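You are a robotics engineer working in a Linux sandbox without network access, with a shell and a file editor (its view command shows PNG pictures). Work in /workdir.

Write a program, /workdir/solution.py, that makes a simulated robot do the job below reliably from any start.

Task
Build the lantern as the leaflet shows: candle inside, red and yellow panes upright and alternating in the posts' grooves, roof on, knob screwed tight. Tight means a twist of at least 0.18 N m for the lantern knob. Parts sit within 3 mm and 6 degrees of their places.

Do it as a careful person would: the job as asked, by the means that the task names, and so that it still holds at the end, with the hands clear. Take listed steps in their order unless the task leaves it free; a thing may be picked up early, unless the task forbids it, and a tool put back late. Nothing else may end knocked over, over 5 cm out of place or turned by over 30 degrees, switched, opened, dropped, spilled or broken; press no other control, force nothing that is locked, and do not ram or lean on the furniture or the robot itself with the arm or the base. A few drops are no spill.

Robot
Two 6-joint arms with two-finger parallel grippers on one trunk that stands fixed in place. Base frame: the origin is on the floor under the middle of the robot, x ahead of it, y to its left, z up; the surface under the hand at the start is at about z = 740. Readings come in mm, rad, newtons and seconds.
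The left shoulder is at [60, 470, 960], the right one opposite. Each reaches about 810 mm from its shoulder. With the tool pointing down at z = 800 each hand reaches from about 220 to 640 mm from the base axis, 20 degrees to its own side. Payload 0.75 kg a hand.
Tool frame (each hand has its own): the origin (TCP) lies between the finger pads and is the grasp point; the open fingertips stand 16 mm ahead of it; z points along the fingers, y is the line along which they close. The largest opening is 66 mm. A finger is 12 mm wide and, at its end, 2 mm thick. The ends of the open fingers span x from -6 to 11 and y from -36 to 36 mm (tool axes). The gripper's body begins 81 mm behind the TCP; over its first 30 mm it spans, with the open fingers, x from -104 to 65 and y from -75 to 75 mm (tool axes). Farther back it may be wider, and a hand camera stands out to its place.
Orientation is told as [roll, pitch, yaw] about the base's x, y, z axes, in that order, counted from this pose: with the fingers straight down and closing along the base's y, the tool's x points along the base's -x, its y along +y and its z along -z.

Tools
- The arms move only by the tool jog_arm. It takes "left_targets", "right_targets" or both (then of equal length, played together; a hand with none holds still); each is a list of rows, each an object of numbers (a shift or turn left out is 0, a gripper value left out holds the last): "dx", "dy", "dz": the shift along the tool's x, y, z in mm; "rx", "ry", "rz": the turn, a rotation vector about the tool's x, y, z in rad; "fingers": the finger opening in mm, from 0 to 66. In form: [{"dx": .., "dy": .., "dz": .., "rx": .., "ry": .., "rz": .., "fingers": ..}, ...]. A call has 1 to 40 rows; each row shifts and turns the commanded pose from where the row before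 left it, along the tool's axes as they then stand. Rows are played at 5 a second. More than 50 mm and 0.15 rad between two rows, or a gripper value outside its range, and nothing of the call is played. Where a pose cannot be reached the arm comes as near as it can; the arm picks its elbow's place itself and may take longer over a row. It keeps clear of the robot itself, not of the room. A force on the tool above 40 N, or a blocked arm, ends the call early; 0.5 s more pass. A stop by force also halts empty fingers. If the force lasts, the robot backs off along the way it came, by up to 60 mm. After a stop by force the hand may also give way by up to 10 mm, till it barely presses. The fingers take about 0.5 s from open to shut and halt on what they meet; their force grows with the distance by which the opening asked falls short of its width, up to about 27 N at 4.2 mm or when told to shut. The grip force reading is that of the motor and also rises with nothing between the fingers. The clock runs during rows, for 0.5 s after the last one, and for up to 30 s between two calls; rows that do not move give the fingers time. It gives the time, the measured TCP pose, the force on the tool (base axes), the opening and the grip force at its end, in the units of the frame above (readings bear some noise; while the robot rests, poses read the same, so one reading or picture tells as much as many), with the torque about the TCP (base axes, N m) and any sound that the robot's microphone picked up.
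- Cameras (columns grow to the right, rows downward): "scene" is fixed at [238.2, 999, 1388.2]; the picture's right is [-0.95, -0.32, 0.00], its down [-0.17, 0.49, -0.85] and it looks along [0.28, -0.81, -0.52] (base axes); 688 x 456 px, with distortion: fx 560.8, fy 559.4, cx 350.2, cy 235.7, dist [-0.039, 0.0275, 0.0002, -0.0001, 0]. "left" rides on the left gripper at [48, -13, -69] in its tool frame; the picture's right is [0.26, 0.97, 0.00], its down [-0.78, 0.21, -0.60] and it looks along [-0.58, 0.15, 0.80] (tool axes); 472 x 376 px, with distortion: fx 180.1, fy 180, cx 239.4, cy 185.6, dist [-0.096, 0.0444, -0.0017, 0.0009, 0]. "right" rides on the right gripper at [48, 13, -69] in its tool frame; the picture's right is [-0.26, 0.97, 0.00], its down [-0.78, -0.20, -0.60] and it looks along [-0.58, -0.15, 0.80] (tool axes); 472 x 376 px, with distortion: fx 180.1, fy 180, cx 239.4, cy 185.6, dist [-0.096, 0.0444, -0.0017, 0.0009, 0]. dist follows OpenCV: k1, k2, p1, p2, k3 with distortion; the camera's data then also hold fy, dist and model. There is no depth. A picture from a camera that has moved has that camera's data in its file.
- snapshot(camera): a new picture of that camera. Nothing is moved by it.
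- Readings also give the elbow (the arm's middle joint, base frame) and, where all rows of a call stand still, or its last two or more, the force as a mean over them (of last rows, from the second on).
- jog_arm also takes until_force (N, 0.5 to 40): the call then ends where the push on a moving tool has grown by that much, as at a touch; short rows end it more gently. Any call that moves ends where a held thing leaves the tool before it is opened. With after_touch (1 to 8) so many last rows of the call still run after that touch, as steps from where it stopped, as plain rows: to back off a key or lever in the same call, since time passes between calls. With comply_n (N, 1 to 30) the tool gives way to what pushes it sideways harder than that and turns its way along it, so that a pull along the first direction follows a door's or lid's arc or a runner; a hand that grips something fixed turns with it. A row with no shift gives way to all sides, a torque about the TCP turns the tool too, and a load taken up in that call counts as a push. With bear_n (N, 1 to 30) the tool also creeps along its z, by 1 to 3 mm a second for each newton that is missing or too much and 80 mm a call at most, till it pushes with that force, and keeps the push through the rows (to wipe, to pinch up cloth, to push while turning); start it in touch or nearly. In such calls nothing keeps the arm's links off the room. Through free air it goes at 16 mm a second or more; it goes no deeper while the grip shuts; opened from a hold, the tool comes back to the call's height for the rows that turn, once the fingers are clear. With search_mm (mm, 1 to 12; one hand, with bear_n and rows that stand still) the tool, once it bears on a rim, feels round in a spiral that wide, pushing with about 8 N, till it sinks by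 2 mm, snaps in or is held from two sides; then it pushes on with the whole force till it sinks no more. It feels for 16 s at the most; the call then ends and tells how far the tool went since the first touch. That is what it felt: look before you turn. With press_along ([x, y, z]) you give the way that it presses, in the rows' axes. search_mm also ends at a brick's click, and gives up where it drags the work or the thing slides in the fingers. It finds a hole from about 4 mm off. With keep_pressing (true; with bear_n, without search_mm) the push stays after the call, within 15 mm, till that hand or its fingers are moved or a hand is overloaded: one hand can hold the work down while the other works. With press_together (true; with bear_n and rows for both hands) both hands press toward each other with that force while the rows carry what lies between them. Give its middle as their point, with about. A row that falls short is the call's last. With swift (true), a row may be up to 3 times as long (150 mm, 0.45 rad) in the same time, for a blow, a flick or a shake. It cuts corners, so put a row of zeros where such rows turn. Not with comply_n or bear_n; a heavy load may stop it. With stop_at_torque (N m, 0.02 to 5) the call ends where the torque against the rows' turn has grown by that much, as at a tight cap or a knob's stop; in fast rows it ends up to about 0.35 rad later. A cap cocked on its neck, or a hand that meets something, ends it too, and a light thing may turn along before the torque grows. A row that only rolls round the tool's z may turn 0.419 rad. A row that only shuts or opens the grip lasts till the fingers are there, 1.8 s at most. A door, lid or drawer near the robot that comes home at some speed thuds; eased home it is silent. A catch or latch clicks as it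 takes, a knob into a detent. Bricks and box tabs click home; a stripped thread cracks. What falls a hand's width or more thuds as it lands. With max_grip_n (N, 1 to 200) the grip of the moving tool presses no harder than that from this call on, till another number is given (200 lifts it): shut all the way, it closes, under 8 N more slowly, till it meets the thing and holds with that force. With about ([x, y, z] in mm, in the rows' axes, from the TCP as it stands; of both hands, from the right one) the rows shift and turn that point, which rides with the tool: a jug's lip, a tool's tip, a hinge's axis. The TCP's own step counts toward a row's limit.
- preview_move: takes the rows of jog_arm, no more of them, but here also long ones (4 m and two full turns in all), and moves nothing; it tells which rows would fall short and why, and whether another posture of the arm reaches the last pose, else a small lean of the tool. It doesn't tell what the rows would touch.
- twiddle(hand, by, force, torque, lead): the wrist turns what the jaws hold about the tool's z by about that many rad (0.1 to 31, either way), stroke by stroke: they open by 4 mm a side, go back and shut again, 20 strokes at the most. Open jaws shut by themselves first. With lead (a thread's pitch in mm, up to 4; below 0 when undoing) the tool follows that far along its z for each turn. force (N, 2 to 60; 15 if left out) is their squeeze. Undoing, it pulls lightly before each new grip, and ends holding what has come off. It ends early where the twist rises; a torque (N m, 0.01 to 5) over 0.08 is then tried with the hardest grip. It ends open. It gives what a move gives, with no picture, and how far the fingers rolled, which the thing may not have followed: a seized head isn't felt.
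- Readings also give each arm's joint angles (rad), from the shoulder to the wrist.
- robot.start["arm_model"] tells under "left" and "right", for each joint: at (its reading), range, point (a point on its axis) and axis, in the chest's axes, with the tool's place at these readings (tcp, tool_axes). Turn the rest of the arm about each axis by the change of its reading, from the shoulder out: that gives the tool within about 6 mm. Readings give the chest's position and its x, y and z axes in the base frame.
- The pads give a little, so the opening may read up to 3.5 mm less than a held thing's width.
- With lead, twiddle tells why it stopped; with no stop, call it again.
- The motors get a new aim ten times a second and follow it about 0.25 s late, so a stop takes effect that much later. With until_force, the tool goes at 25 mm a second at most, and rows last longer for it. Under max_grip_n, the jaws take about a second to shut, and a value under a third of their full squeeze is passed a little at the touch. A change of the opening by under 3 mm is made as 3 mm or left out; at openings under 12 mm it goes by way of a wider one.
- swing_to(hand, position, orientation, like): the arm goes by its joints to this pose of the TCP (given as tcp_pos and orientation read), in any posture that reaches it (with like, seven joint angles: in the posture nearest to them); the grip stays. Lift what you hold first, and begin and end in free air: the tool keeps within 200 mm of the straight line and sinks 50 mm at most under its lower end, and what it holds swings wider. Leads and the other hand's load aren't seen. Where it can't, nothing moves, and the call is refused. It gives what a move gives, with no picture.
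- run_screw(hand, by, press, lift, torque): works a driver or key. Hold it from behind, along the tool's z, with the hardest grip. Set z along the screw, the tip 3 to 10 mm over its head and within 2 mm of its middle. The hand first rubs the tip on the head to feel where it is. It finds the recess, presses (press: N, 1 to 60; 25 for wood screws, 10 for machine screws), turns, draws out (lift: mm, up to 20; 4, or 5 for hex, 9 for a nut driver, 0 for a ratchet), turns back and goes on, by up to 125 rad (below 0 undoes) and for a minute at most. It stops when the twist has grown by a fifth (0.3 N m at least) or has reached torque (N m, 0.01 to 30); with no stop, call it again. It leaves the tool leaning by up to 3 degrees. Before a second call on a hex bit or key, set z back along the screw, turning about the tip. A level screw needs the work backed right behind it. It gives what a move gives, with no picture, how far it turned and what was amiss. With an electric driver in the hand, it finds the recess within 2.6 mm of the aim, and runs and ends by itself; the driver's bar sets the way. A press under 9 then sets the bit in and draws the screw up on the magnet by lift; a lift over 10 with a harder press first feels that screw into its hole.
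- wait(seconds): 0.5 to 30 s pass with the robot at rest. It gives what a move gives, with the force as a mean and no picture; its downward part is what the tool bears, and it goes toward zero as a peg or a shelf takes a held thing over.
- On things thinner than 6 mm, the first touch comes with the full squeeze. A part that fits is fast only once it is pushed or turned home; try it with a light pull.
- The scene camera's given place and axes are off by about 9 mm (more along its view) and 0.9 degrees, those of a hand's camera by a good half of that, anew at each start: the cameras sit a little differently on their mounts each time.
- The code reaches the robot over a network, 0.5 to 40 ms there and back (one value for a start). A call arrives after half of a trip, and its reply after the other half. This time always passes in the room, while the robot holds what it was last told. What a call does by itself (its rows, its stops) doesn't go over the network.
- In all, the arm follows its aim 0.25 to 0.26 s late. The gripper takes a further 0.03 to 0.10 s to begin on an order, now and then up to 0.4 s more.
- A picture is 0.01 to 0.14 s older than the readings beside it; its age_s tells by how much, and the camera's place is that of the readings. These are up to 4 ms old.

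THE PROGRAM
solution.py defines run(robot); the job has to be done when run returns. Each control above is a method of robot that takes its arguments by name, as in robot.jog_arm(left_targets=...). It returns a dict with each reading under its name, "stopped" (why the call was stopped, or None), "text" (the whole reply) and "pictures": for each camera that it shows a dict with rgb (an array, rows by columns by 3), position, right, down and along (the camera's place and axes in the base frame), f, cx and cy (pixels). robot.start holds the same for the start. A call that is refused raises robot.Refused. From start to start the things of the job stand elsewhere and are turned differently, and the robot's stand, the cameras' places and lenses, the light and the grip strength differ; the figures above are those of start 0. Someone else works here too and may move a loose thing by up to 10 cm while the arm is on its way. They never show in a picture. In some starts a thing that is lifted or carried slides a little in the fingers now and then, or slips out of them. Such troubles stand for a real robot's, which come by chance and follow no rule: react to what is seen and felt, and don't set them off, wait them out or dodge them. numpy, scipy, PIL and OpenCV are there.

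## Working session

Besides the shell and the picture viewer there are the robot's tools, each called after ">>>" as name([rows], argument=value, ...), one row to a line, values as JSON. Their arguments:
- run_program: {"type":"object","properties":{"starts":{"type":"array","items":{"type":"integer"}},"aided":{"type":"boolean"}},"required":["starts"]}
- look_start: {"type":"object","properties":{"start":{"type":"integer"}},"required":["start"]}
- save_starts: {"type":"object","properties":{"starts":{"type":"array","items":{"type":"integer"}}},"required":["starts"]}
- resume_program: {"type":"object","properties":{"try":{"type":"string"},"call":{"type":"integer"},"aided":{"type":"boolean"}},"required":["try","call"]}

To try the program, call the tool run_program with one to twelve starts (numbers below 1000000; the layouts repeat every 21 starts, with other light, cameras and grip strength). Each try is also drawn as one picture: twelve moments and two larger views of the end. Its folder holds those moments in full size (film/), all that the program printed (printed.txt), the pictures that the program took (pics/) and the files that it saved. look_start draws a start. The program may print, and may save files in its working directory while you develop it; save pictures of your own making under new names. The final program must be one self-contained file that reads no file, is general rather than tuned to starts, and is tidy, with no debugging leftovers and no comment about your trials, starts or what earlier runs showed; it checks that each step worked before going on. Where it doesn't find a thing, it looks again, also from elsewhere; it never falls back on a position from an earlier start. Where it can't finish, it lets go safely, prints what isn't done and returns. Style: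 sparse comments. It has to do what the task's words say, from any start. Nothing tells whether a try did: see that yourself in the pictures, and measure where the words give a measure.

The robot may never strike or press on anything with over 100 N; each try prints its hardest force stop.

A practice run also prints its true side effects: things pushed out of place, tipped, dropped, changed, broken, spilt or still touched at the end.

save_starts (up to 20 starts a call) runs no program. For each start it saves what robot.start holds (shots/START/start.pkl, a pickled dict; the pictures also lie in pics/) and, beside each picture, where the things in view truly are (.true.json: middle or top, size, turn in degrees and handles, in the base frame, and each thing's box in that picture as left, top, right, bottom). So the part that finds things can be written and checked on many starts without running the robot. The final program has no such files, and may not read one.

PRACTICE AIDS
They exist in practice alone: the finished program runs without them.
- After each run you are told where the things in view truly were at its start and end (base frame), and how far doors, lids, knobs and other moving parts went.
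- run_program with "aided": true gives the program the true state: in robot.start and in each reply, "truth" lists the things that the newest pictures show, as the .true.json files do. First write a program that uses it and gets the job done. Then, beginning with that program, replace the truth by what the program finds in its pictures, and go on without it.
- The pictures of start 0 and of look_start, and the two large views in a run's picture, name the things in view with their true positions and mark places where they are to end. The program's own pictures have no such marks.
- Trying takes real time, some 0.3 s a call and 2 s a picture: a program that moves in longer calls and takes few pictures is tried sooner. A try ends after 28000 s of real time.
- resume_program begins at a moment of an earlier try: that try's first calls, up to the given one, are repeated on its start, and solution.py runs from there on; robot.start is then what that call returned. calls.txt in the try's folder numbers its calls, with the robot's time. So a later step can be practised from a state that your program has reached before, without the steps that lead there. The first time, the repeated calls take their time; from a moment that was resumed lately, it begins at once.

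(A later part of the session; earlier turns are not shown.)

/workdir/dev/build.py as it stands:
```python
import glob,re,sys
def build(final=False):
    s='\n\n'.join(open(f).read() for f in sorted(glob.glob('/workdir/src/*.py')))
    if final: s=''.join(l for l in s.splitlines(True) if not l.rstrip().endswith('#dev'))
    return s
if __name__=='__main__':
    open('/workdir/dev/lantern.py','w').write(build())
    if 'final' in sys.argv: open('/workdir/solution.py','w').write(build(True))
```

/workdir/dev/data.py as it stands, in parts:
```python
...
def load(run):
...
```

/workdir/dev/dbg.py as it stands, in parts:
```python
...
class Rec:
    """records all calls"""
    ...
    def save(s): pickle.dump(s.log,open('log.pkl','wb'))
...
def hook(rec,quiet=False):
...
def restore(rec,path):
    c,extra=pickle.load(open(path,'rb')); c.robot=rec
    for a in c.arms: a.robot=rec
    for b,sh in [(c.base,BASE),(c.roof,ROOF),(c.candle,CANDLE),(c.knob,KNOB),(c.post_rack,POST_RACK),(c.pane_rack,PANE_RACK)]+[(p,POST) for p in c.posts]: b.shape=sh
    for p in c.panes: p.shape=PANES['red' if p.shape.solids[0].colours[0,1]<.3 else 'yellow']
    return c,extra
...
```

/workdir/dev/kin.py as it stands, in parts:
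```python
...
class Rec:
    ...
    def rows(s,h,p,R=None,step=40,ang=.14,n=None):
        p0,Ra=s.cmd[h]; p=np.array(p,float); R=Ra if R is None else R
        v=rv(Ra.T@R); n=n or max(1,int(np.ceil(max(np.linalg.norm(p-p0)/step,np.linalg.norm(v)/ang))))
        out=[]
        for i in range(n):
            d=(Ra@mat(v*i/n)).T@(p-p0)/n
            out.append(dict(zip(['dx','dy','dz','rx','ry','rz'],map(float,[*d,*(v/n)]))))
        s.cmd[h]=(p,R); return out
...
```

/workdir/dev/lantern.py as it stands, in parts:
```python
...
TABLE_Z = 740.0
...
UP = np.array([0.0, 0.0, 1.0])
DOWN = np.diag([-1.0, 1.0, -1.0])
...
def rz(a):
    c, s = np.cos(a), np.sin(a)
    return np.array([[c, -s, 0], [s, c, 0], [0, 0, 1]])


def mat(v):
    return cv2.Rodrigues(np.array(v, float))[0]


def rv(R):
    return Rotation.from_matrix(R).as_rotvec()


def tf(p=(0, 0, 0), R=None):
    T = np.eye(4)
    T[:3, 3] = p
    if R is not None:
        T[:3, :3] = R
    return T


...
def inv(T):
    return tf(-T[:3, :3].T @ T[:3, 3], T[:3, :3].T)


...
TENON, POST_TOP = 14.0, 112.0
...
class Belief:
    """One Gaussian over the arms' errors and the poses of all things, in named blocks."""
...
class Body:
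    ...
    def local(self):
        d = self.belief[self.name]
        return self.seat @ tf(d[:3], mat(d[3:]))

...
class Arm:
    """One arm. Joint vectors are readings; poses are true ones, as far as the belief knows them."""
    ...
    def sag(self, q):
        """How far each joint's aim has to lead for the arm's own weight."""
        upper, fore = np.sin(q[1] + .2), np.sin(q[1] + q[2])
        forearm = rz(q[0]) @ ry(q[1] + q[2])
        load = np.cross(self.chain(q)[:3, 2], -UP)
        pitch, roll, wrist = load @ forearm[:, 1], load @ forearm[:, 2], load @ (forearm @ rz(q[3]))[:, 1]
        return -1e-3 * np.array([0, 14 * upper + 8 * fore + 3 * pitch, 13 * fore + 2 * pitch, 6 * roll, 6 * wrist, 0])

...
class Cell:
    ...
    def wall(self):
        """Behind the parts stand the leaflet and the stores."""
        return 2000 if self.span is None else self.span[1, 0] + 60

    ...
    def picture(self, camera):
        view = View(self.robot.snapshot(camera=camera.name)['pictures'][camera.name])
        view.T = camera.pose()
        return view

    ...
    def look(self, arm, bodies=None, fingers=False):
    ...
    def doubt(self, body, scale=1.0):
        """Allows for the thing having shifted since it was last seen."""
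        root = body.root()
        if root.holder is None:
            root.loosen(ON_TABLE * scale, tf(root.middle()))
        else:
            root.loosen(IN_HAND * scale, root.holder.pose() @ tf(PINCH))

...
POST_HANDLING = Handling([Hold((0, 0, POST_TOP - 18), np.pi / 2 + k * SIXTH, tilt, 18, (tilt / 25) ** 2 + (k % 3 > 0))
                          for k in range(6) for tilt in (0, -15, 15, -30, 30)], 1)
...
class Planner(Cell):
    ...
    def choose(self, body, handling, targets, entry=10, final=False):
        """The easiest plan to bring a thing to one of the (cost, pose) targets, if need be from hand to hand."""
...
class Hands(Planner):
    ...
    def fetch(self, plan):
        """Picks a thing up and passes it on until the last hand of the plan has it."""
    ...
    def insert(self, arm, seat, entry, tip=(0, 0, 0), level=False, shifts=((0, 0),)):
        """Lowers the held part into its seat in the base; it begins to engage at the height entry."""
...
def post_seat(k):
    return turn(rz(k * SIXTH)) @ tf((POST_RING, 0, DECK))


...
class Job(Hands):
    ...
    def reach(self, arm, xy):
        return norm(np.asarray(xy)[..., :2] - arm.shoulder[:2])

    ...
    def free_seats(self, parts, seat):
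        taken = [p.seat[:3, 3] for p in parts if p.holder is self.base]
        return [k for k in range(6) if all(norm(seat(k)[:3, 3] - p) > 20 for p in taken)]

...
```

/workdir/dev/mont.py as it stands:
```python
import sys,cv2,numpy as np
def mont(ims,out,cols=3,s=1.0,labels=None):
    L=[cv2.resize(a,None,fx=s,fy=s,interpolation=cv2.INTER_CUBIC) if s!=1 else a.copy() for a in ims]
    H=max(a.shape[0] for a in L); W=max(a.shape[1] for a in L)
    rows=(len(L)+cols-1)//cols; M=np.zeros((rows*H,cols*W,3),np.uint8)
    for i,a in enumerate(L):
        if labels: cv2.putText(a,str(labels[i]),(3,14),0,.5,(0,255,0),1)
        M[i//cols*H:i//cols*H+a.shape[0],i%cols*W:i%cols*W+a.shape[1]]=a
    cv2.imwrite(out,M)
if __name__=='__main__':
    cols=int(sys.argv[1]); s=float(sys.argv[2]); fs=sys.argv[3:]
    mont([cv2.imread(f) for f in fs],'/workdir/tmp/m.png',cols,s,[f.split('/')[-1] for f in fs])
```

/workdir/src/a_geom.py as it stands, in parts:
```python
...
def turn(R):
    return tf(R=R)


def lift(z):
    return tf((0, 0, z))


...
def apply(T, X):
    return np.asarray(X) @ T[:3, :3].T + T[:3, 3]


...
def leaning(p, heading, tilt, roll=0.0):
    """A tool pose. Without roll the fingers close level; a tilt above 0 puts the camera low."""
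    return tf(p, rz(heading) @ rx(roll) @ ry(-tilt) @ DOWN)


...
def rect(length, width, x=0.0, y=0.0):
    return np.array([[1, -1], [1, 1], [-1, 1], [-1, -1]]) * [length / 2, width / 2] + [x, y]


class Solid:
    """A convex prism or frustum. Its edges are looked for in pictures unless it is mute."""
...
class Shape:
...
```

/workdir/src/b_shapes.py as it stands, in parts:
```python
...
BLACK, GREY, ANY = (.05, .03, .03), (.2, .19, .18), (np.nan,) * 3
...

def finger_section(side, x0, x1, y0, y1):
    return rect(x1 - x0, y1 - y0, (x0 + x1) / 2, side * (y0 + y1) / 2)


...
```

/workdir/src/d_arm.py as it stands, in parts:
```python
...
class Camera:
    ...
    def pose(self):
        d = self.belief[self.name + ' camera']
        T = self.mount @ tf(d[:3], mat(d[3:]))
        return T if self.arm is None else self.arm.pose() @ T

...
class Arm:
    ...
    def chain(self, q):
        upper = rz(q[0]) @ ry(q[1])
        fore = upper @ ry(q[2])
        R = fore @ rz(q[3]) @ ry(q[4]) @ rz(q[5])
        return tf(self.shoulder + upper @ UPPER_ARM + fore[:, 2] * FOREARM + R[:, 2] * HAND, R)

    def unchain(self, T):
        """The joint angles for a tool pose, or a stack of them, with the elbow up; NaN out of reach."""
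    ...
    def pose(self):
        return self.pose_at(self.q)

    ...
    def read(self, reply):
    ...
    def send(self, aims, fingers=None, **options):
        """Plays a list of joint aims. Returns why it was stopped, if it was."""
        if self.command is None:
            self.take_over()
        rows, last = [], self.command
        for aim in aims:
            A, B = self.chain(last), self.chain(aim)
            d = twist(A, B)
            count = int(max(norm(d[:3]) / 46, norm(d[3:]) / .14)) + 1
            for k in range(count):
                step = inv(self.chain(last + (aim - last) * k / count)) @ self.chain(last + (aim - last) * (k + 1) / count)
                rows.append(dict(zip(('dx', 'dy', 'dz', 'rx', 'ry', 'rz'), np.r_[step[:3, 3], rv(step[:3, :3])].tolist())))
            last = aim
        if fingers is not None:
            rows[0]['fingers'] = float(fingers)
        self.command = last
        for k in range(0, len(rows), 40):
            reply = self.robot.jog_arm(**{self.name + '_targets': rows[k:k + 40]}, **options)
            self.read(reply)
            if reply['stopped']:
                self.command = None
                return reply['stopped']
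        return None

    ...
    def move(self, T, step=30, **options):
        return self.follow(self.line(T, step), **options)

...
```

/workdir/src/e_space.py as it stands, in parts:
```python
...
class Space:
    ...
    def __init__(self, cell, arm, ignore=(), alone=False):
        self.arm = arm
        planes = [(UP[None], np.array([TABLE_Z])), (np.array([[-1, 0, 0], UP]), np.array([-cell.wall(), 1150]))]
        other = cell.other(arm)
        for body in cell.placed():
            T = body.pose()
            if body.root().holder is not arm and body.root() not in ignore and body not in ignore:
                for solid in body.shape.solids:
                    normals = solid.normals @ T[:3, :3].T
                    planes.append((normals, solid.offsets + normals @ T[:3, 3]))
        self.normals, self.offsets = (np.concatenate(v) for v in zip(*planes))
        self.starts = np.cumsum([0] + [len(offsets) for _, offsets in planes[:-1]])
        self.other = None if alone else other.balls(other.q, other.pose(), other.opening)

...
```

```bash
cd /workdir; head -22 runs/012_start19/printed.txt | cut -c1-200; tail -14 runs/012_start1/calls.txt | cut -c1-220; ls runs/012_start1/ov | tail -4;  python3 dev/mont.py 2 0.45 $(ls runs/012_start1/ov/* | tail -2)
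```

```text
CKPT 0 call 22
fetch candle 9.3 r-25>l72 [466. 169. 769.]
at candle    t=57 p=[531.9 -57.  807.2] err=[ 0.9  0.3 -1.4] F=[-10.9, -7.6, 1.8] w=52.1 g=0.0
shut         t=59 p=[532.4 -56.3 807.2] err=[ 1.7  0.7 -1. ] F=[-6.2, -4.3, 1.5] w=31.1 g=29.9
at candle    t=73 p=[ 389.9  -88.9 1021. ] err=[-0.6  0.6 -0.5] F=[-7.9, 10.5, -2.2] w=52.1 g=0.0
shut         t=74 p=[ 389.2  -89.5 1021.2] err=[-0.9 -0.3 -0.5] F=[-6.8, 9.6, -0.7] w=31.1 g=30.0
   over (0, 0)    t=88 tip=[  0.3  -0.3 172.8] rot=[-0.1 -0.1 -0.2] F=[7.9, -1.0, -1.2] w=31.1 inhand=[-0.4  0.8  1.1  0.7 -1.6 -0.2] fit=0.79/158
   tried          t=90 tip=[ -0.    0.4 161.6] rot=[-0.1  0.1  0.1] F=[2.8, -1.7, 1.4] w=31.1 inhand=[-0.4  0.8  1.1  0.7 -1.6 -0.2] fit=0.79/158
   home           t=95 tip=[0.4 0.9 0.8] rot=[ 0.4 -0.1 -0.3] F=[-12.2, 4.9, 8.6] w=31.1 inhand=[-0.4  0.8  1.1  0.7 -1.6 -0.2] fit=0.79/158
CKPT 1 call 51
fetch post 5 1.7 l0 [530. 136. 769.]
at post 5    t=107 p=[419.9 328.1 865.4] err=[ 0.9 -0.2  0.7] F=[1.1, 1.1, 3.3] w=38.1 g=0.1
shut         t=108 p=[420.  328.  865.3] err=[ 0.8 -0.1  0.7] F=[3.4, -0.4, 5.4] w=17.1 g=29.4
   over (0, 0)    t=122 tip=[ 0.4 -1.8 17.7] rot=[-0.3  0.  -0.1] F=[-14.6, 10.7, -1.3] w=17.1 inhand=[ 0.1 -0.   1.4  0.4 -0.2  0.8] fit=0.56/23
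   tried          t=124 tip=[ 0.4 -1.3  5.4] rot=[-0.2 -0.1  0. ] F=[10.7, -7.6, 1.5] w=17.1 inhand=[ 0.1 -0.   1.4  0.4 -0.2  0.8] fit=0.56/23
   home           t=126 tip=[ 0.9 -1.4  0.3] rot=[-0.3 -0.3  0. ] F=[-4.6, 2.5, 7.6] w=17.1 inhand=[ 0.1 -0.   1.4  0.4 -0.2  0.8] fit=0.56/23
CKPT 2 call 70
fetch post 2 0.5 l0 [471.  98. 769.]
at post 2    t=140 p=[373.  346.4 866.2] err=[ 0.9 -0.6 -0.2] F=[2.2, 0.0, 2.4] w=38.1 g=0.1
shut         t=142 p=[373.1 346.3 865.5] err=[ 0.9 -0.4  0.5] F=[3.0, 0.1, 4.1] w=17.1 g=29.9
   over (0, 0)    t=155 tip=[-0.4 -0.  17.3] rot=[ 0.1 -0.  -0.1] F=[-8.9, 8.3, -0.1] w=17.1 inhand=[ 0.7 -0.1  0.4  1.  -0.7  0.8] fit=0.69/23
   tried          t=157 tip=[-0.3 -1.7  5.1] rot=[-0.2  0.  -0. ] F=[-6.0, 5.5, 0.4] w=17.1 inhand=[ 0.7 -0.1  0.4  1.  -0.7  0.8] fit=0.69/23
36 68.3 s jog_arm
37 69.8 s jog_arm
38 79.0 s jog_arm
39 79.8 s jog_arm
40 79.8 s snapshot
41 81.7 s jog_arm
42 81.7 s snapshot
43 85.2 s jog_arm
44 86.1 s jog_arm
45 86.8 s jog_arm
46 87.6 s jog_arm
47 88.5 s jog_arm
48 89.2 s jog_arm
49 90.7 s jog_arm
0026_left.jpg
0034_left.jpg
0040_left.jpg
0042_left.jpg
```

View /workdir/tmp/m.png

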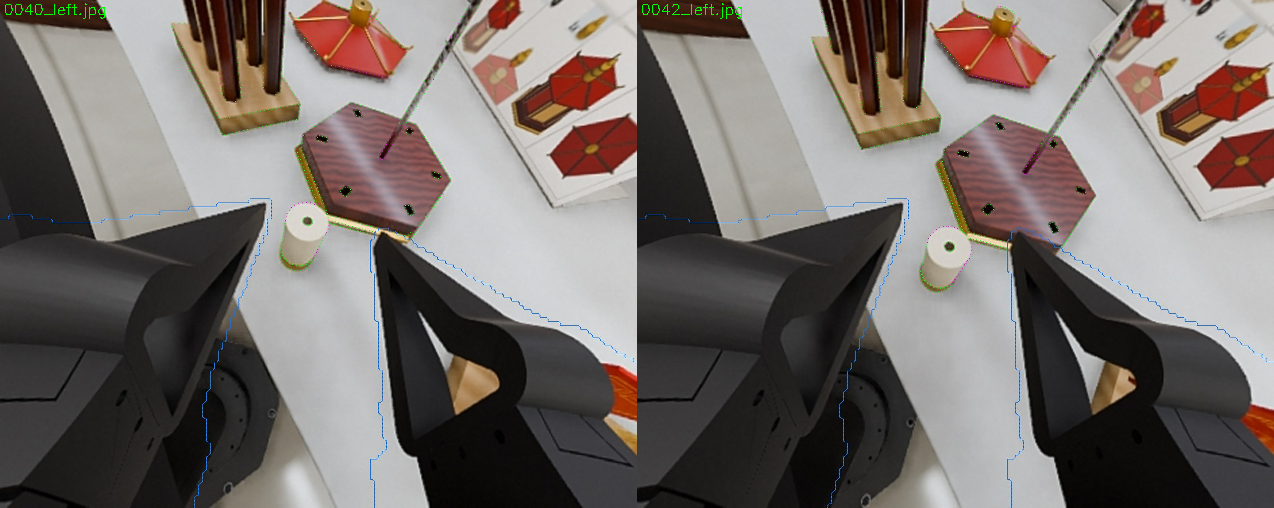

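```bash
cd /workdir/dev; python3 - <<'E'
import pickle,numpy as np
L=pickle.load(open('/workdir/runs/012_start1/log.pkl','rb'))
for i in (38,39,41,43,44):
    n,k,r=L[i]; print(i,n,len(k.get('left_targets',[])),r['left_tcp_pos'],r['left_orientation'],r['left_joint angles'],r['left_elbow'],r['right_tcp_pos'])
print(L[39][2]['text'][:1500])
E
```

```text
38 jog_arm 40 [284.9, 90.2, 874.8] [0.004, 1.051, -2.316] [1.363, 0.808, 0.0, 1.286, -0.806, 1.758, -0.803] [113.0, 217.1, 1124.0] [335.8, -514.4, 1052.0]
39 jog_arm 2 [284.9, 90.3, 874.5] [0.004, 1.051, -2.316] [1.363, 0.808, 0.0, 1.288, -0.806, 1.756, -0.803] [113.0, 217.1, 1124.0] [335.8, -514.4, 1052.0]
41 jog_arm 7 [292.5, 109.1, 874.1] [-0.018, 1.054, -2.326] [1.339, 0.766, 0.0, 1.377, -0.812, 1.719, -0.787] [117.8, 226.0, 1135.1] [335.8, -514.4, 1052.0]
43 jog_arm 13 [304.8, 124.7, 860.9] [-0.023, 1.051, -2.328] [1.306, 0.757, 0.0, 1.445, -0.822, 1.658, -0.763] [124.9, 229.1, 1137.1] [335.5, -514.3, 1051.9]
44 jog_arm 2 [305.8, 133.7, 807.5] [-0.014, 1.04, -2.327] [1.299, 0.843, 0.0, 1.485, -0.82, 1.555, -0.672] [131.0, 216.1, 1114.9] [335.5, -514.3, 1051.9]
time: 79.8
left_tcp_pos: [284.9, 90.3, 874.5]
left_orientation: [0.004, 1.051, -2.316]
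left_wrist_force: [1.0, -2.2, 2.4]
left_moment: [0.15, -0.05, -0.01]
left_grip_width: 51.5
left_grip_force: 0.0
left_joint angles: [1.363, 0.808, 0.0, 1.288, -0.806, 1.756, -0.803]
left_elbow: [113.0, 217.1, 1124.0]
left hand out of reach, approached as far as the arm can: row 1 (row 1: the arm would meet the robot's body; short by 17.0 mm and 0.017 rad)
right_tcp_pos: [335.8, -514.4, 1052.0]
right_orientation: [0.073, -0.026, -0.036]
right_wrist_force: [5.5, -0.5, 2.5]
right_moment: [0.09, 0.04, -0.07]
right_grip_width: 40.0
right_grip_force: 0.0
right_joint angles: [-0.215, -0.272, 0.0, 1.89, 0.077, 1.513, -0.183]
right_elbow: [37.0, -464.9, 1264.9]
left joints allow a turn about the tool's z of: [2.269, -3.84]
chest position: [-0.1, 0.1, 960.0]
chest axes: [[1.0, 0.0, 0.0], [0.0, 1.0, 0.0], [0.0, 0.0, 1.0]]
```

View /workdir/runs/012_start1/film.png

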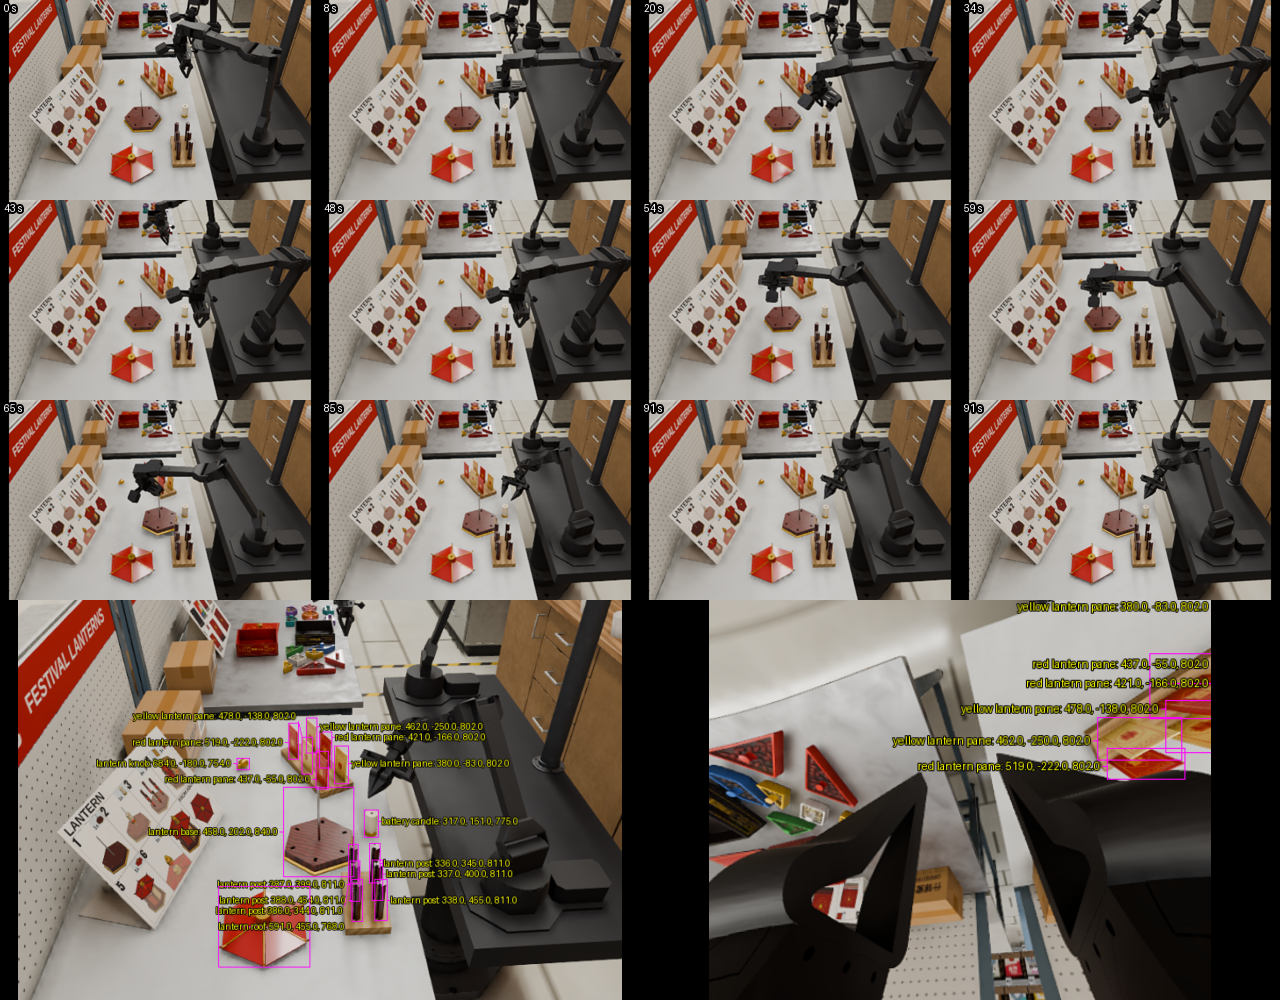

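```bash
cd /workdir/dev; cat > jr.py <<'E'
from dbg import *; import sys
def hist(path,name='left'):
    L=pickle.load(open(path,'rb'))
    class F: start=L[0][2]
    a=Arm(F,Belief(),name); C=None; out=[]
    for i,(n,k,r) in enumerate(L):
        if n=='swing_to' and k['hand']==name: C=tf(k['position'],Rotation.from_euler('xyz',k['orientation']).as_matrix()@DOWN); aims=[a.unchain(C)]
        elif n=='jog_arm' and name+'_targets' in k:
            aims=[]
            for w in k[name+'_targets']: C=C@tf([w['dx'],w['dy'],w['dz']],mat([w['rx'],w['ry'],w['rz']])); aims.append(a.unchain(C))
        else: continue
        a.read(r); out.append((i,np.array(aims),a.q.copy(),a.sag(a.q),r))
    return a,out
if __name__=='__main__':
    a,H=hist(sys.argv[1]+'/log.pkl',sys.argv[4] if len(sys.argv)>4 else 'left')
    f=lambda v:' '.join(f'{x*1e3:6.1f}' for x in v)
    for p,h in zip(H,H[1:]):
        if int(sys.argv[2])<=h[0]<=int(sys.argv[3]): print(f'{h[0]:3d} {len(h[1]):2d} daim',f(np.clip(h[1][-1]-p[1][-1],-.999,.999)),'| dq',f(np.clip(h[2]-p[2],-.999,.999)),'| off',f(h[1][-1]-h[2]-h[3]))
E
python3 jr.py ../runs/012_start19 56 101
```

```text
 56  5 daim   -0.8   40.4   32.3   -5.5  -73.2   -5.6 | dq   -0.3   40.1   32.2   -2.1  -71.8    0.2 | off   -9.9    5.7   12.9   -3.8   -3.2   -7.2
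 57  3 daim    0.0    0.0    0.0    0.0    0.0    0.0 | dq   -0.3    0.1    0.1    0.0   -0.7   -0.3 | off   -9.6    5.6   12.8   -3.8   -2.6   -6.9
 58  6 daim    8.3  -62.7  -53.0    2.0   81.5    6.1 | dq   -0.1  -39.9  -36.4   -0.5   80.2    0.5 | off   -1.2  -17.4   -3.3   -1.2   -1.3   -1.3
 59 32 daim -242.5  704.0 -999.0    8.9  553.5 -999.0 | dq -235.8  689.8 -999.0    8.0  555.6 -999.0 | off   -7.9    4.7    3.1   -0.4   -3.4  -12.7
 61  5 daim   13.7  -19.4   69.3  -14.7  -58.4   26.9 | dq    1.9    2.5   60.0   -7.8  -59.5    9.7 | off    3.8  -17.3   12.5   -7.3   -2.4    4.5
 63  1 daim   -0.0   26.1  -21.7   -2.9    6.6    4.2 | dq    0.2   -0.4    0.7   -9.0   -1.9    0.8 | off    3.5    9.3   -9.9   -1.1    6.1    7.8
 64  1 daim    0.0    2.4   -4.6    5.9    4.2    0.0 | dq    1.3    0.1   -0.6   -0.1    2.5    1.8 | off    2.3   11.5  -13.9    4.9    7.8    6.0
 65  1 daim  -10.0    2.2   -4.1    4.4    2.2    0.0 | dq    0.0   -0.9   -1.1    7.2   -0.6    2.0 | off   -7.8   14.6  -16.9    2.0   10.6    4.1
 66  1 daim   -0.9    3.0   -3.2   -8.6    2.7    0.0 | dq   -0.0    7.1  -11.8   -5.2    7.9   -0.0 | off   -8.7   10.5   -8.3   -1.4    5.3    4.1
 67  7 daim    7.5  -14.3   57.9    7.2  -43.6  -13.1 | dq    0.1    0.4   40.4    1.5  -41.7   -1.9 | off   -1.2   -4.3    9.2    4.3    3.5   -7.2
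 68  4 daim    0.0   15.1   27.2   -0.0  -32.1    6.2 | dq   -0.1   -5.0   26.7    0.3  -26.7   -0.1 | off   -1.0   15.8    9.7    4.0   -2.0   -0.8
 69  3 daim    0.0    0.0    0.0    0.0    0.0    0.0 | dq    0.2   -0.9    1.6   -0.2    3.7    0.2 | off   -1.2   16.6    8.0    4.2   -5.7   -1.0
 70  5 daim    0.4  -15.3 -119.5   -6.6  119.0   -0.6 | dq   -0.3   -2.0 -112.9   -1.5  114.9    0.5 | off   -0.5    3.4    1.4   -0.8   -1.6   -2.2
 71 34 daim  231.6 -865.3  999.0    9.6 -530.4  999.0 | dq  230.9 -879.8  999.0    8.8 -530.3  999.0 | off    0.1    7.7   10.4   -0.1   -1.7   -2.0
 73  4 daim  -10.3   43.5   43.2   -2.5  -87.1   -1.0 | dq   -0.2   42.5   44.8   -1.5  -89.3    3.0 | off  -10.0    8.9    8.2   -1.1    0.5   -6.0
 75  5 daim   -0.2   47.6   32.6    2.8  -79.9   -7.1 | dq   -0.1   50.8   26.7   -0.6  -71.0    0.1 | off  -10.1    5.9   13.5    2.3   -8.4  -13.3
 76  3 daim    0.0    0.0    0.0    0.0    0.0    0.0 | dq   -1.0   -0.3    3.2    2.3   -7.0   -3.3 | off   -9.1    6.2   10.3    0.0   -1.4  -10.0
 77  6 daim    7.0  -69.5  -47.9   -2.5   85.8    7.6 | dq   -0.8  -49.3  -31.2    2.1   83.6   -2.8 | off   -1.2  -14.2   -5.8   -4.5    0.8    0.4
 78 34 daim -360.3  721.8 -999.0   -2.0  498.0 -999.0 | dq -355.4  707.8 -999.0   -4.5  500.9 -999.0 | off   -6.1    8.9   11.0   -1.9   -2.1  -10.3
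 80  5 daim   10.9   31.9  -25.8   -4.4   -4.1   25.8 | dq    1.1   30.0   -5.4   -4.5   -8.2   13.2 | off    3.7   11.0   -9.4   -1.8    2.0    2.3
 82  1 daim    0.8    7.4   -6.7    5.9    3.6    0.0 | dq    0.7    2.3   -2.1    1.5   -3.3    3.6 | off    3.9   16.1  -14.0    2.5    8.8   -1.3
 83  1 daim    0.0    5.6   -5.0    2.4    7.4   -0.0 | dq   -0.2    3.4    0.1    3.5    3.5   -0.3 | off    4.1   18.3  -19.2    1.4   12.7   -0.9
 84  7 daim   -5.5    0.7   45.7   -6.4  -38.4   -2.1 | dq   -0.1   10.0   22.6   -3.7  -27.7    0.1 | off   -1.3    9.0    3.8   -1.3    2.0   -3.1
 85  4 daim    0.0    8.2   21.6    4.1  -29.7    0.1 | dq   -0.0   -0.8   11.7    0.2  -21.3    0.4 | off   -1.3   18.1   13.7    2.5   -6.4   -3.4
 86  3 daim    0.0    0.0    0.0    0.0    0.0    0.0 | dq    0.3   -0.6    0.7    2.4    1.7    0.3 | off   -1.6   18.6   13.0    0.2   -8.1   -3.7
 87  5 daim    0.1  -47.2 -106.8   -1.8  112.7    1.0 | dq   -0.2  -14.6  -73.1    0.8   94.4   -0.7 | off   -1.3  -14.1  -20.6   -2.5   10.2   -2.0
 88 20 daim  648.7 -565.9  993.2   13.2 -402.5 -513.9 | dq  643.4 -592.6  960.8   11.9 -392.0 -506.0 | off    4.0    5.9   10.7   -1.2   -0.2   -9.9
 90  4 daim   -4.4   40.0   38.6   -5.5  -77.3   19.8 | dq    0.2   40.3   36.7   -4.4  -76.9    8.1 | off   -0.6    5.8   12.1   -2.2   -0.6    1.7
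 92  5 daim    6.1   40.0   30.1    1.6  -69.9    2.4 | dq    3.1   42.4   31.4    0.4  -69.8    5.1 | off    2.4    3.7   10.3   -1.0   -0.7   -1.0
 93  3 daim    0.0    0.0    0.0    0.0    0.0    0.0 | dq    0.0    0.2   -0.2    0.0   -0.1    0.0 | off    2.3    3.5   10.5   -1.0   -0.7   -1.0
 94  6 daim   -4.3  -59.1  -49.8   -0.9   77.5   -2.2 | dq    0.6  -37.5  -33.6   -1.0   73.9    1.4 | off   -2.6  -18.3   -5.3   -1.0    2.9   -4.6
 95 34 daim -434.3  449.1 -767.6   -4.0  344.6  999.0 | dq -431.8  425.5 -779.5   -2.9  346.9  999.0 | off   -5.1   10.7    8.1   -2.1    0.7    6.1
 97  5 daim   12.2   17.3   20.0    0.1  -29.4  -20.7 | dq    3.9   17.9   22.5   -1.1  -30.2   -4.7 | off    3.3   10.2    5.6   -0.9    1.4   -9.8
 99  1 daim    2.2   -0.0    3.1   -6.1   -7.2   -7.7 | dq    1.9    2.2   -0.5   -4.2   -3.0  -10.1 | off    3.6    8.0    9.2   -2.7   -2.7   -7.4
100  7 daim   -4.9    8.4   21.5    1.6  -31.6   11.8 | dq   -0.1    0.9   10.4   -3.4  -20.6    2.2 | off   -1.2   15.6   20.3    2.4  -13.6    2.2
101  4 daim   -0.1  -34.9  -43.8    1.7   43.4   -6.0 | dq    0.1   -0.9  -24.6    2.0   35.1   -0.1 | off   -1.4  -18.4    1.2    2.1   -5.4   -3.7
```

```bash
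cd /workdir; cat > solution.py <<'E'
import sys,re; sys.path.insert(0,'/workdir/dev')
from dbg import *
def run(robot):
    rec=Rec(robot); hook(rec,True)
    try: go(rec)
    finally: rec.save()
def prev(rec,a,poses):
    C=a.chain(a.command); rows=[]
    for T in poses:
        s=inv(C)@T; C=T; rows.append(dict(zip(('dx','dy','dz','rx','ry','rz'),np.r_[s[:3,3],rv(s[:3,:3])].tolist())))
    return rec.preview_move(**{a.name+'_targets':rows})
def go(rec):
    c,_=restore(rec,'/workdir/runs/012_start19/ck_3.pkl'); a=c.left
    for tag,P in (('down x100',[leaning((100,100,1000-10*k),0,0) for k in range(25)]),('down x170',[leaning((170,100,1000-10*k),0,0) for k in range(25)]),
        ('back z770',[leaning((330-10*k,100,770),0,0) for k in range(25)]),('back z900',[leaning((250-12*k,100,900),0,0) for k in range(30)]),
        ('back y470',[leaning((400-10*k,470,800),0,0) for k in range(30)])):
        r=prev(rec,a,P); print(tag,re.sub(r'\s+',' ',r['text'])[:420])
    post=c.posts[3]; seat=post_seat(max(c.free_seats(c.posts,post_seat),key=lambda k:c.reach(a,(c.base.pose()@post_seat(k))[:3,3])))
    plan=c.choose(post,POST_HANDLING,[(0,c.base.pose()@seat)],TENON,True); c.fetch(plan)
    c.look(a); print('inhand',c.belief[post.name]*[1,1,1,57,57,57],post.fit,post.points)
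    tool=lambda h,s=(0,0):c.base.pose()@seat@tf((*s,h))@inv(post.local())
    tip=lambda:apply(inv(c.base.pose()@seat)@post.pose(),(0,0,-TENON))+[0,0,TENON]
    c.go(a,tool(TENON+20)); c.doubt(c.base); c.look(a); c.move(a,tool(TENON+7),6); c.look(a)
    rng=np.random.default_rng(1)
    for k in range(40):
        s=rng.uniform(-2.5,2.5,2)*(k>2)
        c.move(a,tool(TENON+7,s),6); t0=tip()
        c.move(a,tool(TENON-5,s),3,learn=False); t=tip()
        print(k,'aim',s.round(1),'above',t0.round(1),'tried',t.round(1),'IN' if t[2]<TENON-2.5 else '',a.reply['left_wrist_force'])
        if k%8==7: c.move(a,tool(TENON+7),6); c.doubt(c.base,.5); c.doubt(post,.3); c.look(a); print('inhand',c.belief[post.name]*[1,1,1,57,57,57],post.fit,post.points,c.base.pose()[:2,3])
E
```

```text
(no output)
```

>>> resume_program(try="012_start19", call=87)

```text
start 19: the program ran to its end; ended at 318 s after 107 calls; force stops 0; side effects: lantern post3 is still touched; picture: runs/013_start19/film.png
truly, at the start (base frame, mm): lantern base middle [465.0, 169.0, 840.0], turned 93.0 degrees; battery candle middle [532.0, -49.0, 775.0], turned -12.0 degrees; lantern post middle [413.0, 450.0, 811.0], turned 159.0 degrees; lantern post middle [393.0, 399.0, 811.0], turned 159.0 degrees; lantern post middle [373.0, 348.0, 811.0], turned 159.0 degrees; lantern post middle [460.0, 432.0, 811.0], turned 159.0 degrees; lantern post middle [440.0, 381.0, 811.0], turned 159.0 degrees; lantern post middle [420.0, 330.0, 811.0], turned 159.0 degrees; yellow lantern pane middle [390.0, -13.0, 802.0], turned -86.0 degrees; red lantern pane middle [396.0, -106.0, 802.0], turned -86.0 degrees; yellow lantern pane middle [402.0, -199.0, 802.0], turned -86.0 degrees; red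 lantern pane middle [454.0, -9.0, 802.0], turned -86.0 degrees; yellow lantern pane middle [460.0, -102.0, 802.0], turned -86.0 degrees; red lantern pane middle [466.0, -195.0, 802.0], turned -86.0 degrees; lantern roof middle [633.0, 482.0, 768.0], turned -87.0 degrees; lantern knob middle [591.0, -252.0, 754.0], turned 122.0 degrees
truly, at the end (base frame, mm): lantern base middle [465.0, 169.0, 840.0], turned 93.0 degrees; battery candle middle [466.0, 169.0, 805.0], turned -26.0 degrees; lantern post middle [413.0, 450.0, 811.0], turned 159.0 degrees; lantern post middle [393.0, 399.0, 811.0], turned 159.0 degrees; lantern post middle [469.0, 97.0, 817.0], turned -87.0 degrees; lantern post middle [518.0, 218.0, 842.0], turned 36.0 degrees; lantern post middle [440.0, 381.0, 811.0], turned 159.0 degrees; lantern post middle [529.0, 137.0, 817.0], turned -27.0 degrees; yellow lantern pane middle [390.0, -13.0, 802.0], turned -86.0 degrees; red lantern pane middle [396.0, -106.0, 802.0], turned -86.0 degrees; yellow lantern pane middle [402.0, -199.0, 802.0], turned -86.0 degrees; red lantern pane middle [454.0, -9.0, 802.0], turned -86.0 degrees; yellow lantern pane middle [460.0, -102.0, 802.0], turned -86.0 degrees; red lantern pane middle [466.0, -195.0, 802.0], turned -86.0 degrees; lantern roof middle [633.0, 482.0, 768.0], turned -87.0 degrees; lantern knob middle [591.0, -252.0, 754.0], turned 122.0 degrees
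1.7  2.3] above [-2.4  3.2 19.6] tried [-2.3  1.9 11.7]  [-2.1, 0.4, 3.8]
15 aim [ 0.1 -1.9] above [-0.2 -2.1 21.8] tried [-0.4 -2.  11.4] IN [0.5, -0.6, 5.6]
inhand [-0.21  2.16 -1.1   1.66 -0.09 -1.11] 0.0345038271493431 31 [466.12 168.38]
16 aim [0.6 1.4] above [ 0.2  0.1 21.2] tried [ 0.6  0.7 11.5] IN [6.2, -3.4, 6.8]
17 aim [0.6 2.1] above [-0.3  1.2 21.6] tried [ 0.4  2.4 11.6]  [2.2, -0.7, 6.2]
18 aim [-2.3  0.1] above [-2.1  0.9 20.8] tried [-2.2 -2.1 10.2] IN [7.1, -5.2, 7.4]
19 aim [-0.2 -2.2] above [-2.  -2.6 21.8] tried [-0.9 -2.  10.5] IN [0.8, -1.8, 3.6]
20 aim [0.7 1.8] above [-1.5  2.8 20.3] tried [-0.6  2.9 10.1] IN [-1.1, -0.5, 3.6]
21 aim [ 0.5 -1.2] above [ 0.8 -1.4 21.3] tried [ 0.3 -0.7 10.4] IN [1.1, -0.1, 3.7]
22 aim [1.7 0. ] above [ 0.1 -1.5 21.3] tried [ 0.4 -0.4 10.5] IN [2.7, -3.0, 4.3]
23 aim [0.1 1.3] above [-0.4 -0.4 22.1] tried [-0.5  0.9 10.8] IN [1.5, 0.0, 3.7]
inhand [-0.21  2.16 -1.1   1.66 -0.09 -1.11] 0.11747450465180378 32 [466.01 168.44]
24 aim [-1.8  1.6] above [-1.9  1.5 21.5] tried [-1.5  1.5 10.5] IN [2.8, -1.6, 5.5]
25 aim [0.9 1.4] above [ 0.  -0.4 22. ] tried [ 0.2  0.8 10.8] IN [1.5, -2.0, 4.2]
26 aim [-1.5  1.5] above [ 0.5 -2.2 24.8] tried [-1.7  2.6 10.3] IN [-8.6, 5.2, 2.3]
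27 aim [-1.5 -2.1] above [-1.4 -0.3 21.4] tried [-2.4 -1.4 10.2] IN [2.7, 0.1, 4.4]
28 aim [1.8 1.8] above [ 0.1  1.3 20.5] tried [-0.3  2.2 10.5] IN [-7.6, 2.3, 3.1]
29 aim [ 1.9 -0.1] above [ 2.2  1.1 20.9] tried [ 0.9  0.1 10.2] IN [0.9, -0.5, 2.3]
30 aim [-1.1 -2.5] above [-2.  -0.1 19.4] tried [-1.4 -1.5  9.9] IN [4.8, -1.4, 6.2]
31 aim [0.7 1.1] above [ 1.7 -1.6 22. ] tried [ 0.2  0.1 10.8] IN [2.2, -1.8, 3.7]
inhand [-0.21  2.16 -1.1   1.66 -0.09 -1.11] 0.07407407407407407 27 [465.93 168.66]
32 aim [ 1.7 -1.1] above [ 0.1 -1.1 21.8] tried [ 0.8 -2.2 10.2] IN [3.6, -3.0, 5.6]
33 aim [-1.4  0.7] above [-1.6  0.9 19.3] tried [-2.3  1.   9.7] IN [0.5, -0.7, 3.5]
34 aim [1.5 2.3] above [ 0.1  1.9 19.7] tried [-0.   1.5  9.1] IN [5.5, -4.6, 6.0]
35 aim [-1.7 -0.1] above [-2.6  0.2 20.2] tried [-3.1  0.   9.4] IN [2.7, -1.6, 2.7]
36 aim [ 2.  -0.4] above [ 0.1 -0.  20.8] tried [1.1 0.9 9.5] IN [-0.4, -0.8, 2.5]
37 aim [ 0.4 -2.4] above [-0.1 -2.8 21.7] tried [-1.1 -2.3  9.7] IN [2.7, -0.4, 1.8]
38 aim [0.9 2.1] above [ 0.2  2.  20.9] tried [0.1 1.8 9.4] IN [0.2, 0.9, 1.8]
39 aim [1.6 1.9] above [ 2.6  0.7 23.4] tried [1.4 1.8 9.4] IN [-5.3, 3.0, 3.4]
inhand [-0.21  2.16 -1.1   1.66 -0.09 -1.11] 0.11538461538461539 26 [466.01 168.46]
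```

```bash
cd /workdir; cat $(ls -d runs/* | tail -1)/printed.txt | cut -c1-460 | head -36
```

```text
down x100 left hand would fall short: row 16, 17, 18, 19, 20, 21, 22, 23, 24, 25 (row 16: the arm would meet the robot's body; short by 4.0 mm and 0.0 rad; no clear posture reaches the last pose from here)
down x170 left hand would fall short: row 16, 17, 18, 19, 20, 21, 22, 23, 24, 25 (row 16: the arm would meet the robot's body; short by 4.0 mm and 0.0 rad; no clear posture reaches the last pose from here)
back z770 left hand would fall short: row 14, 15, 16, 17, 18, 19, 20, 21, 22, 23, 24, 25 (row 14: the arm would meet the robot's body; short by 5.0 mm and 0.0 rad; no clear posture reaches the last pose from here)
back z900 every row is in reach
back y470 left hand would fall short: row 19, 20, 21, 22, 23, 24, 25, 26, 27, 28, 29, 30 (row 19: the arm would meet the robot's body; short by 6.0 mm and 0.0 rad; no clear posture reaches the last pose from here)
fetch post 3 0.2 l0 [526. 208. 769.]
at post 3    t=171 p=[461.8 434.  865. ] err=[ 0.6 -0.6  1. ] F=[0.9, -1.0, 2.7] w=38.1 g=0.1
shut         t=172 p=[461.9 433.8 864.2] err=[ 0.8 -0.8  1.8] F=[2.5, -0.8, 4.1] w=17.1 g=29.8
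inhand [-0.27  2.12 -0.99  1.56  0.01 -0.79] 0.6560283687943262 57
0 aim [0. 0.] above [-1.4  3.  18.5] tried [-0.7  2.3  8.2] IN [1.5, -1.7, 3.6]
1 aim [-0.  0.] above [-1.1  2.  17.9] tried [ 0.2 -0.6 13.7]  [2.3, -2.5, 8.3]
2 aim [-0. -0.] above [-0.5  0.7 18.3] tried [0.2 0.5 9.7] IN [1.3, -1.2, 3.0]
3 aim [ 1.6 -0.5] above [ 1.   1.3 18. ] tried [ 0.3  0.5 11.6]  [-1.6, 0.3, 6.2]
4 aim [ 0.2 -2.4] above [ 1.  -1.3 20.4] tried [ 1.5 -5.  13.5]  [6.0, -3.2, 10.2]
5 aim [1.3 0.2] above [-0.7  0.1 18.7] tried [ 0.4 -3.2 13.5]  [6.9, -5.3, 9.8]
6 aim [-0.9  1.4] above [-1.7  1.3 19.9] tried [-0.9 -1.8 13.4]  [2.0, -1.3, 8.1]
7 aim [-1.  -0.2] above [-0.3  0.1 20.7] tried [-0.3 -0.1 13.2]  [-7.9, 4.6, 5.2]
inhand [-0.21  2.16 -1.09  1.66 -0.09 -1.11] 0.26537255774493146 34 [466.12 168.46]
8 aim [-1.8 -0.5] above [-1.5  0.8 21.1] tried [-0.9 -2.5 13.5]  [5.3, -3.8, 8.7]
9 aim [-1.5 -1.2] above [-0.8 -1.2 20.8] tried [-0.9 -4.7 12.8]  [7.2, -3.7, 9.8]
10 aim [ 1.3 -1.1] above [ 0.3 -1.2 21.9] tried [ 1.4 -1.4 12.6]  [0.2, -0.3, 5.5]
11 aim [-0.1  2.4] above [-1.4  4.2 18.7] tried [-0.7  0.9 12.3]  [2.8, -2.0, 6.0]
12 aim [2.3 1.1] above [ 2.  -0.9 24.5] tried [ 2.9 -1.7 11.8]  [6.8, -3.5, 8.6]
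13 aim [ 0.2 -1.1] above [ 1.  -1.6 20.4] tried [ 0.9 -3.2 11.7]  [4.4, -2.5, 7.1]
14 aim [-1.7  2.3] above [-2.4  3.2 19.6] tried [-2.3  1.9 11.7]  [-2.1, 0.4, 3.8]
15 aim [ 0.1 -1.9] above [-0.2 -2.1 21.8] tried [-0.4 -2.  11.4] IN [0.5, -0.6, 5.6]
inhand [-0.21  2.16 -1.1   1.66 -0.09 -1.11] 0.0345038271493431 31 [466.12 168.38]
16 aim [0.6 1.4] above [ 0.2  0.1 21.2] tried [ 0.6  0.7 11.5] IN [6.2, -3.4, 6.8]
17 aim [0.6 2.1] above [-0.3  1.2 21.6] tried [ 0.4  2.4 11.6]  [2.2, -0.7, 6.2]
18 aim [-2.3  0.1] above [-2.1  0.9 20.8] tried [-2.2 -2.1 10.2] IN [7.1, -5.2, 7.4]
19 aim [-0.2 -2.2] above [-2.  -2.6 21.8] tried [-0.9 -2.  10.5] IN [0.8, -1.8, 3.6]
20 aim [0.7 1.8] above [-1.5  2.8 20.3] tried [-0.6  2.9 10.1] IN [-1.1, -0.5, 3.6]
21 aim [ 0.5 -1.2] above [ 0.8 -1.4 21.3] tried [ 0.3 -0.7 10.4] IN [1.1, -0.1, 3.7]
22 aim [1.7 0. ] above [ 0.1 -1.5 21.3] tried [ 0.4 -0.4 10.5] IN [2.7, -3.0, 4.3]
23 aim [0.1 1.3] above [-0.4 -0.4 22.1] tried [-0.5  0.9 10.8] IN [1.5, 0.0, 3.7]
inhand [-0.21  2.16 -1.1   1.66 -0.09 -1.11] 0.11747450465180378 32 [466.01 168.44]
```

```bash
cd /workdir; ls runs/013_start19/ov | head -8; python3 - <<'E'
import cv2,glob,sys
sys.path.insert(0,'dev'); from mont import mont
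f=sorted(glob.glob('runs/013_start19/ov/*'))
mont([cv2.imread(x)[150:750,400:1000] for x in (f[1],f[2],f[4])],'tmp/m.png',3,.9)
E
```

```text
0007_left.jpg
0009_left.jpg
0013_left.jpg
0015_left.jpg
0017_left.jpg
0035_left.jpg
0053_left.jpg
0071_left.jpg
```

View /workdir/tmp/m.png

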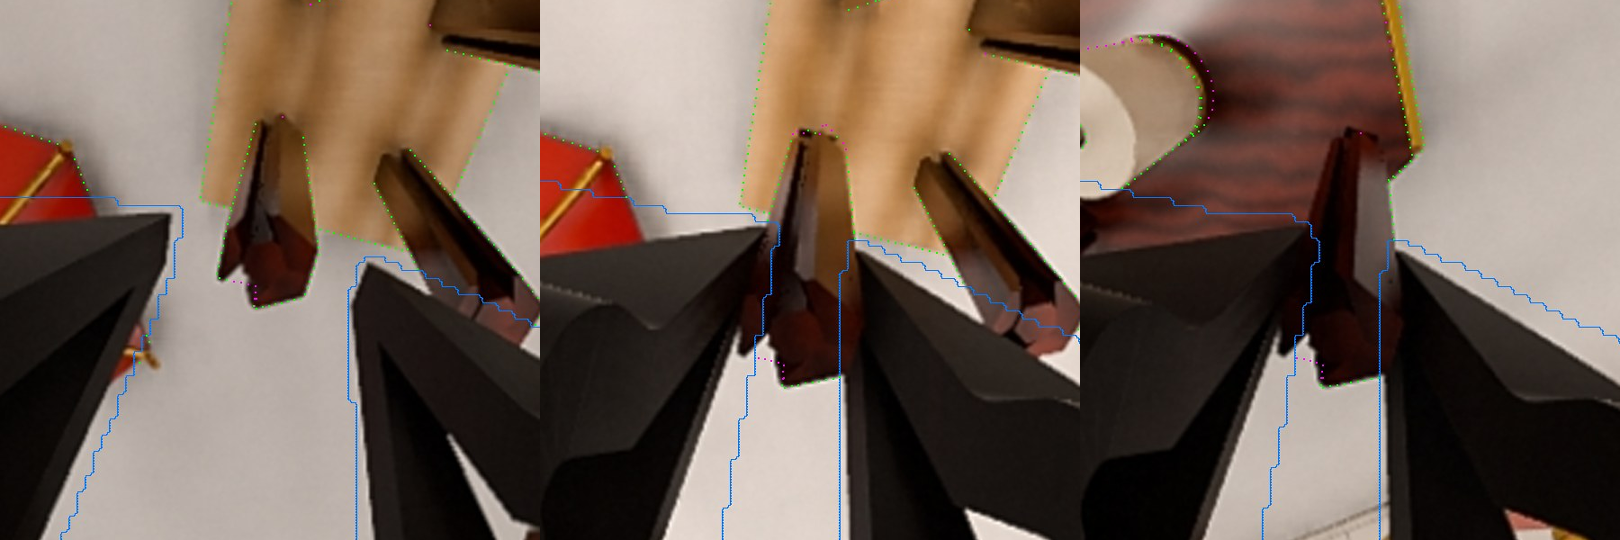

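```bash
cd /workdir; python3 - <<'E'
p='src/e_space.py'; s=open(p).read()
s=s.replace("""        planes = [(UP[None], np.array([TABLE_Z])), (np.array([[-1, 0, 0], UP]), np.array([-cell.wall(), 1150]))]
""","""        planes = [(UP[None], np.array([TABLE_Z])), (np.array([[-1, 0, 0], UP]), np.array([-cell.wall(), 1150]))]
        planes += [(solid.normals, solid.offsets) for solid in STAND.solids]
""")
open(p,'w').write(s)
p='src/b_shapes.py'; s=open(p).read()
s=s.replace("""

def finger_section""","""STAND = Shape(Solid(rect(400, 1400, -6), 0, 843, ANY),
              *[Solid(rect(260, 220, 45, y), 843, 895, ANY) for y in (470, -470)])


def finger_section""",1)
open(p,'w').write(s)
p='src/d_arm.py'; s=open(p).read()
s=s.replace("""            if reply['stopped']:
                self.command = None
                return reply['stopped']
""","""            if reply['stopped'] or 'out of reach' in reply['text']:
                self.command = None
                return reply['stopped'] or 'out of reach'
""")
open(p,'w').write(s)
E
cd dev; python3 build.py; cd ..
cat > solution.py <<'E'
import sys,re; sys.path.insert(0,'/workdir/dev')
from dbg import *
def run(robot):
    rec=Rec(robot); hook(rec,True)
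    try: go(rec)
    finally: rec.save()
def go(rec):
    c,_=restore(rec,'/workdir/runs/012_start19/ck_3.pkl'); a=c.left; b=c.right
    post=c.posts[3]; seat=post_seat(max(c.free_seats(c.posts,post_seat),key=lambda k:c.reach(a,(c.base.pose()@post_seat(k))[:3,3])))
    plan=c.choose(post,POST_HANDLING,[(0,c.base.pose()@seat)],TENON,True); c.fetch(plan)
    out=[]
    def shot(arm):
        v=c.picture(arm.camera); out.append((arm.name,v,post.pose(),a.pose(),a.opening)); return v
    c.go(a,leaning((420,560,920),0,0)); shot(a)
    c.go(a,leaning((420,560,900),1.5,0)); shot(a)
    P=np.array([360,-60,960.])
    Rr=leaning(P,1.1,.3)@tf((-12,0,-38))
    T=leaning(P,-1.3,1.15)@lift(-118)
    c.go(a,T); c.go(b,Rr,66)
    for r in (0,.52,1.05,1.57,2.1,2.6):
        c.move(a,T@turn(rz(r-1.3))); shot(b)
    pickle.dump(out,open('shots.pkl','wb'))
E
```

```text
(no output)
```

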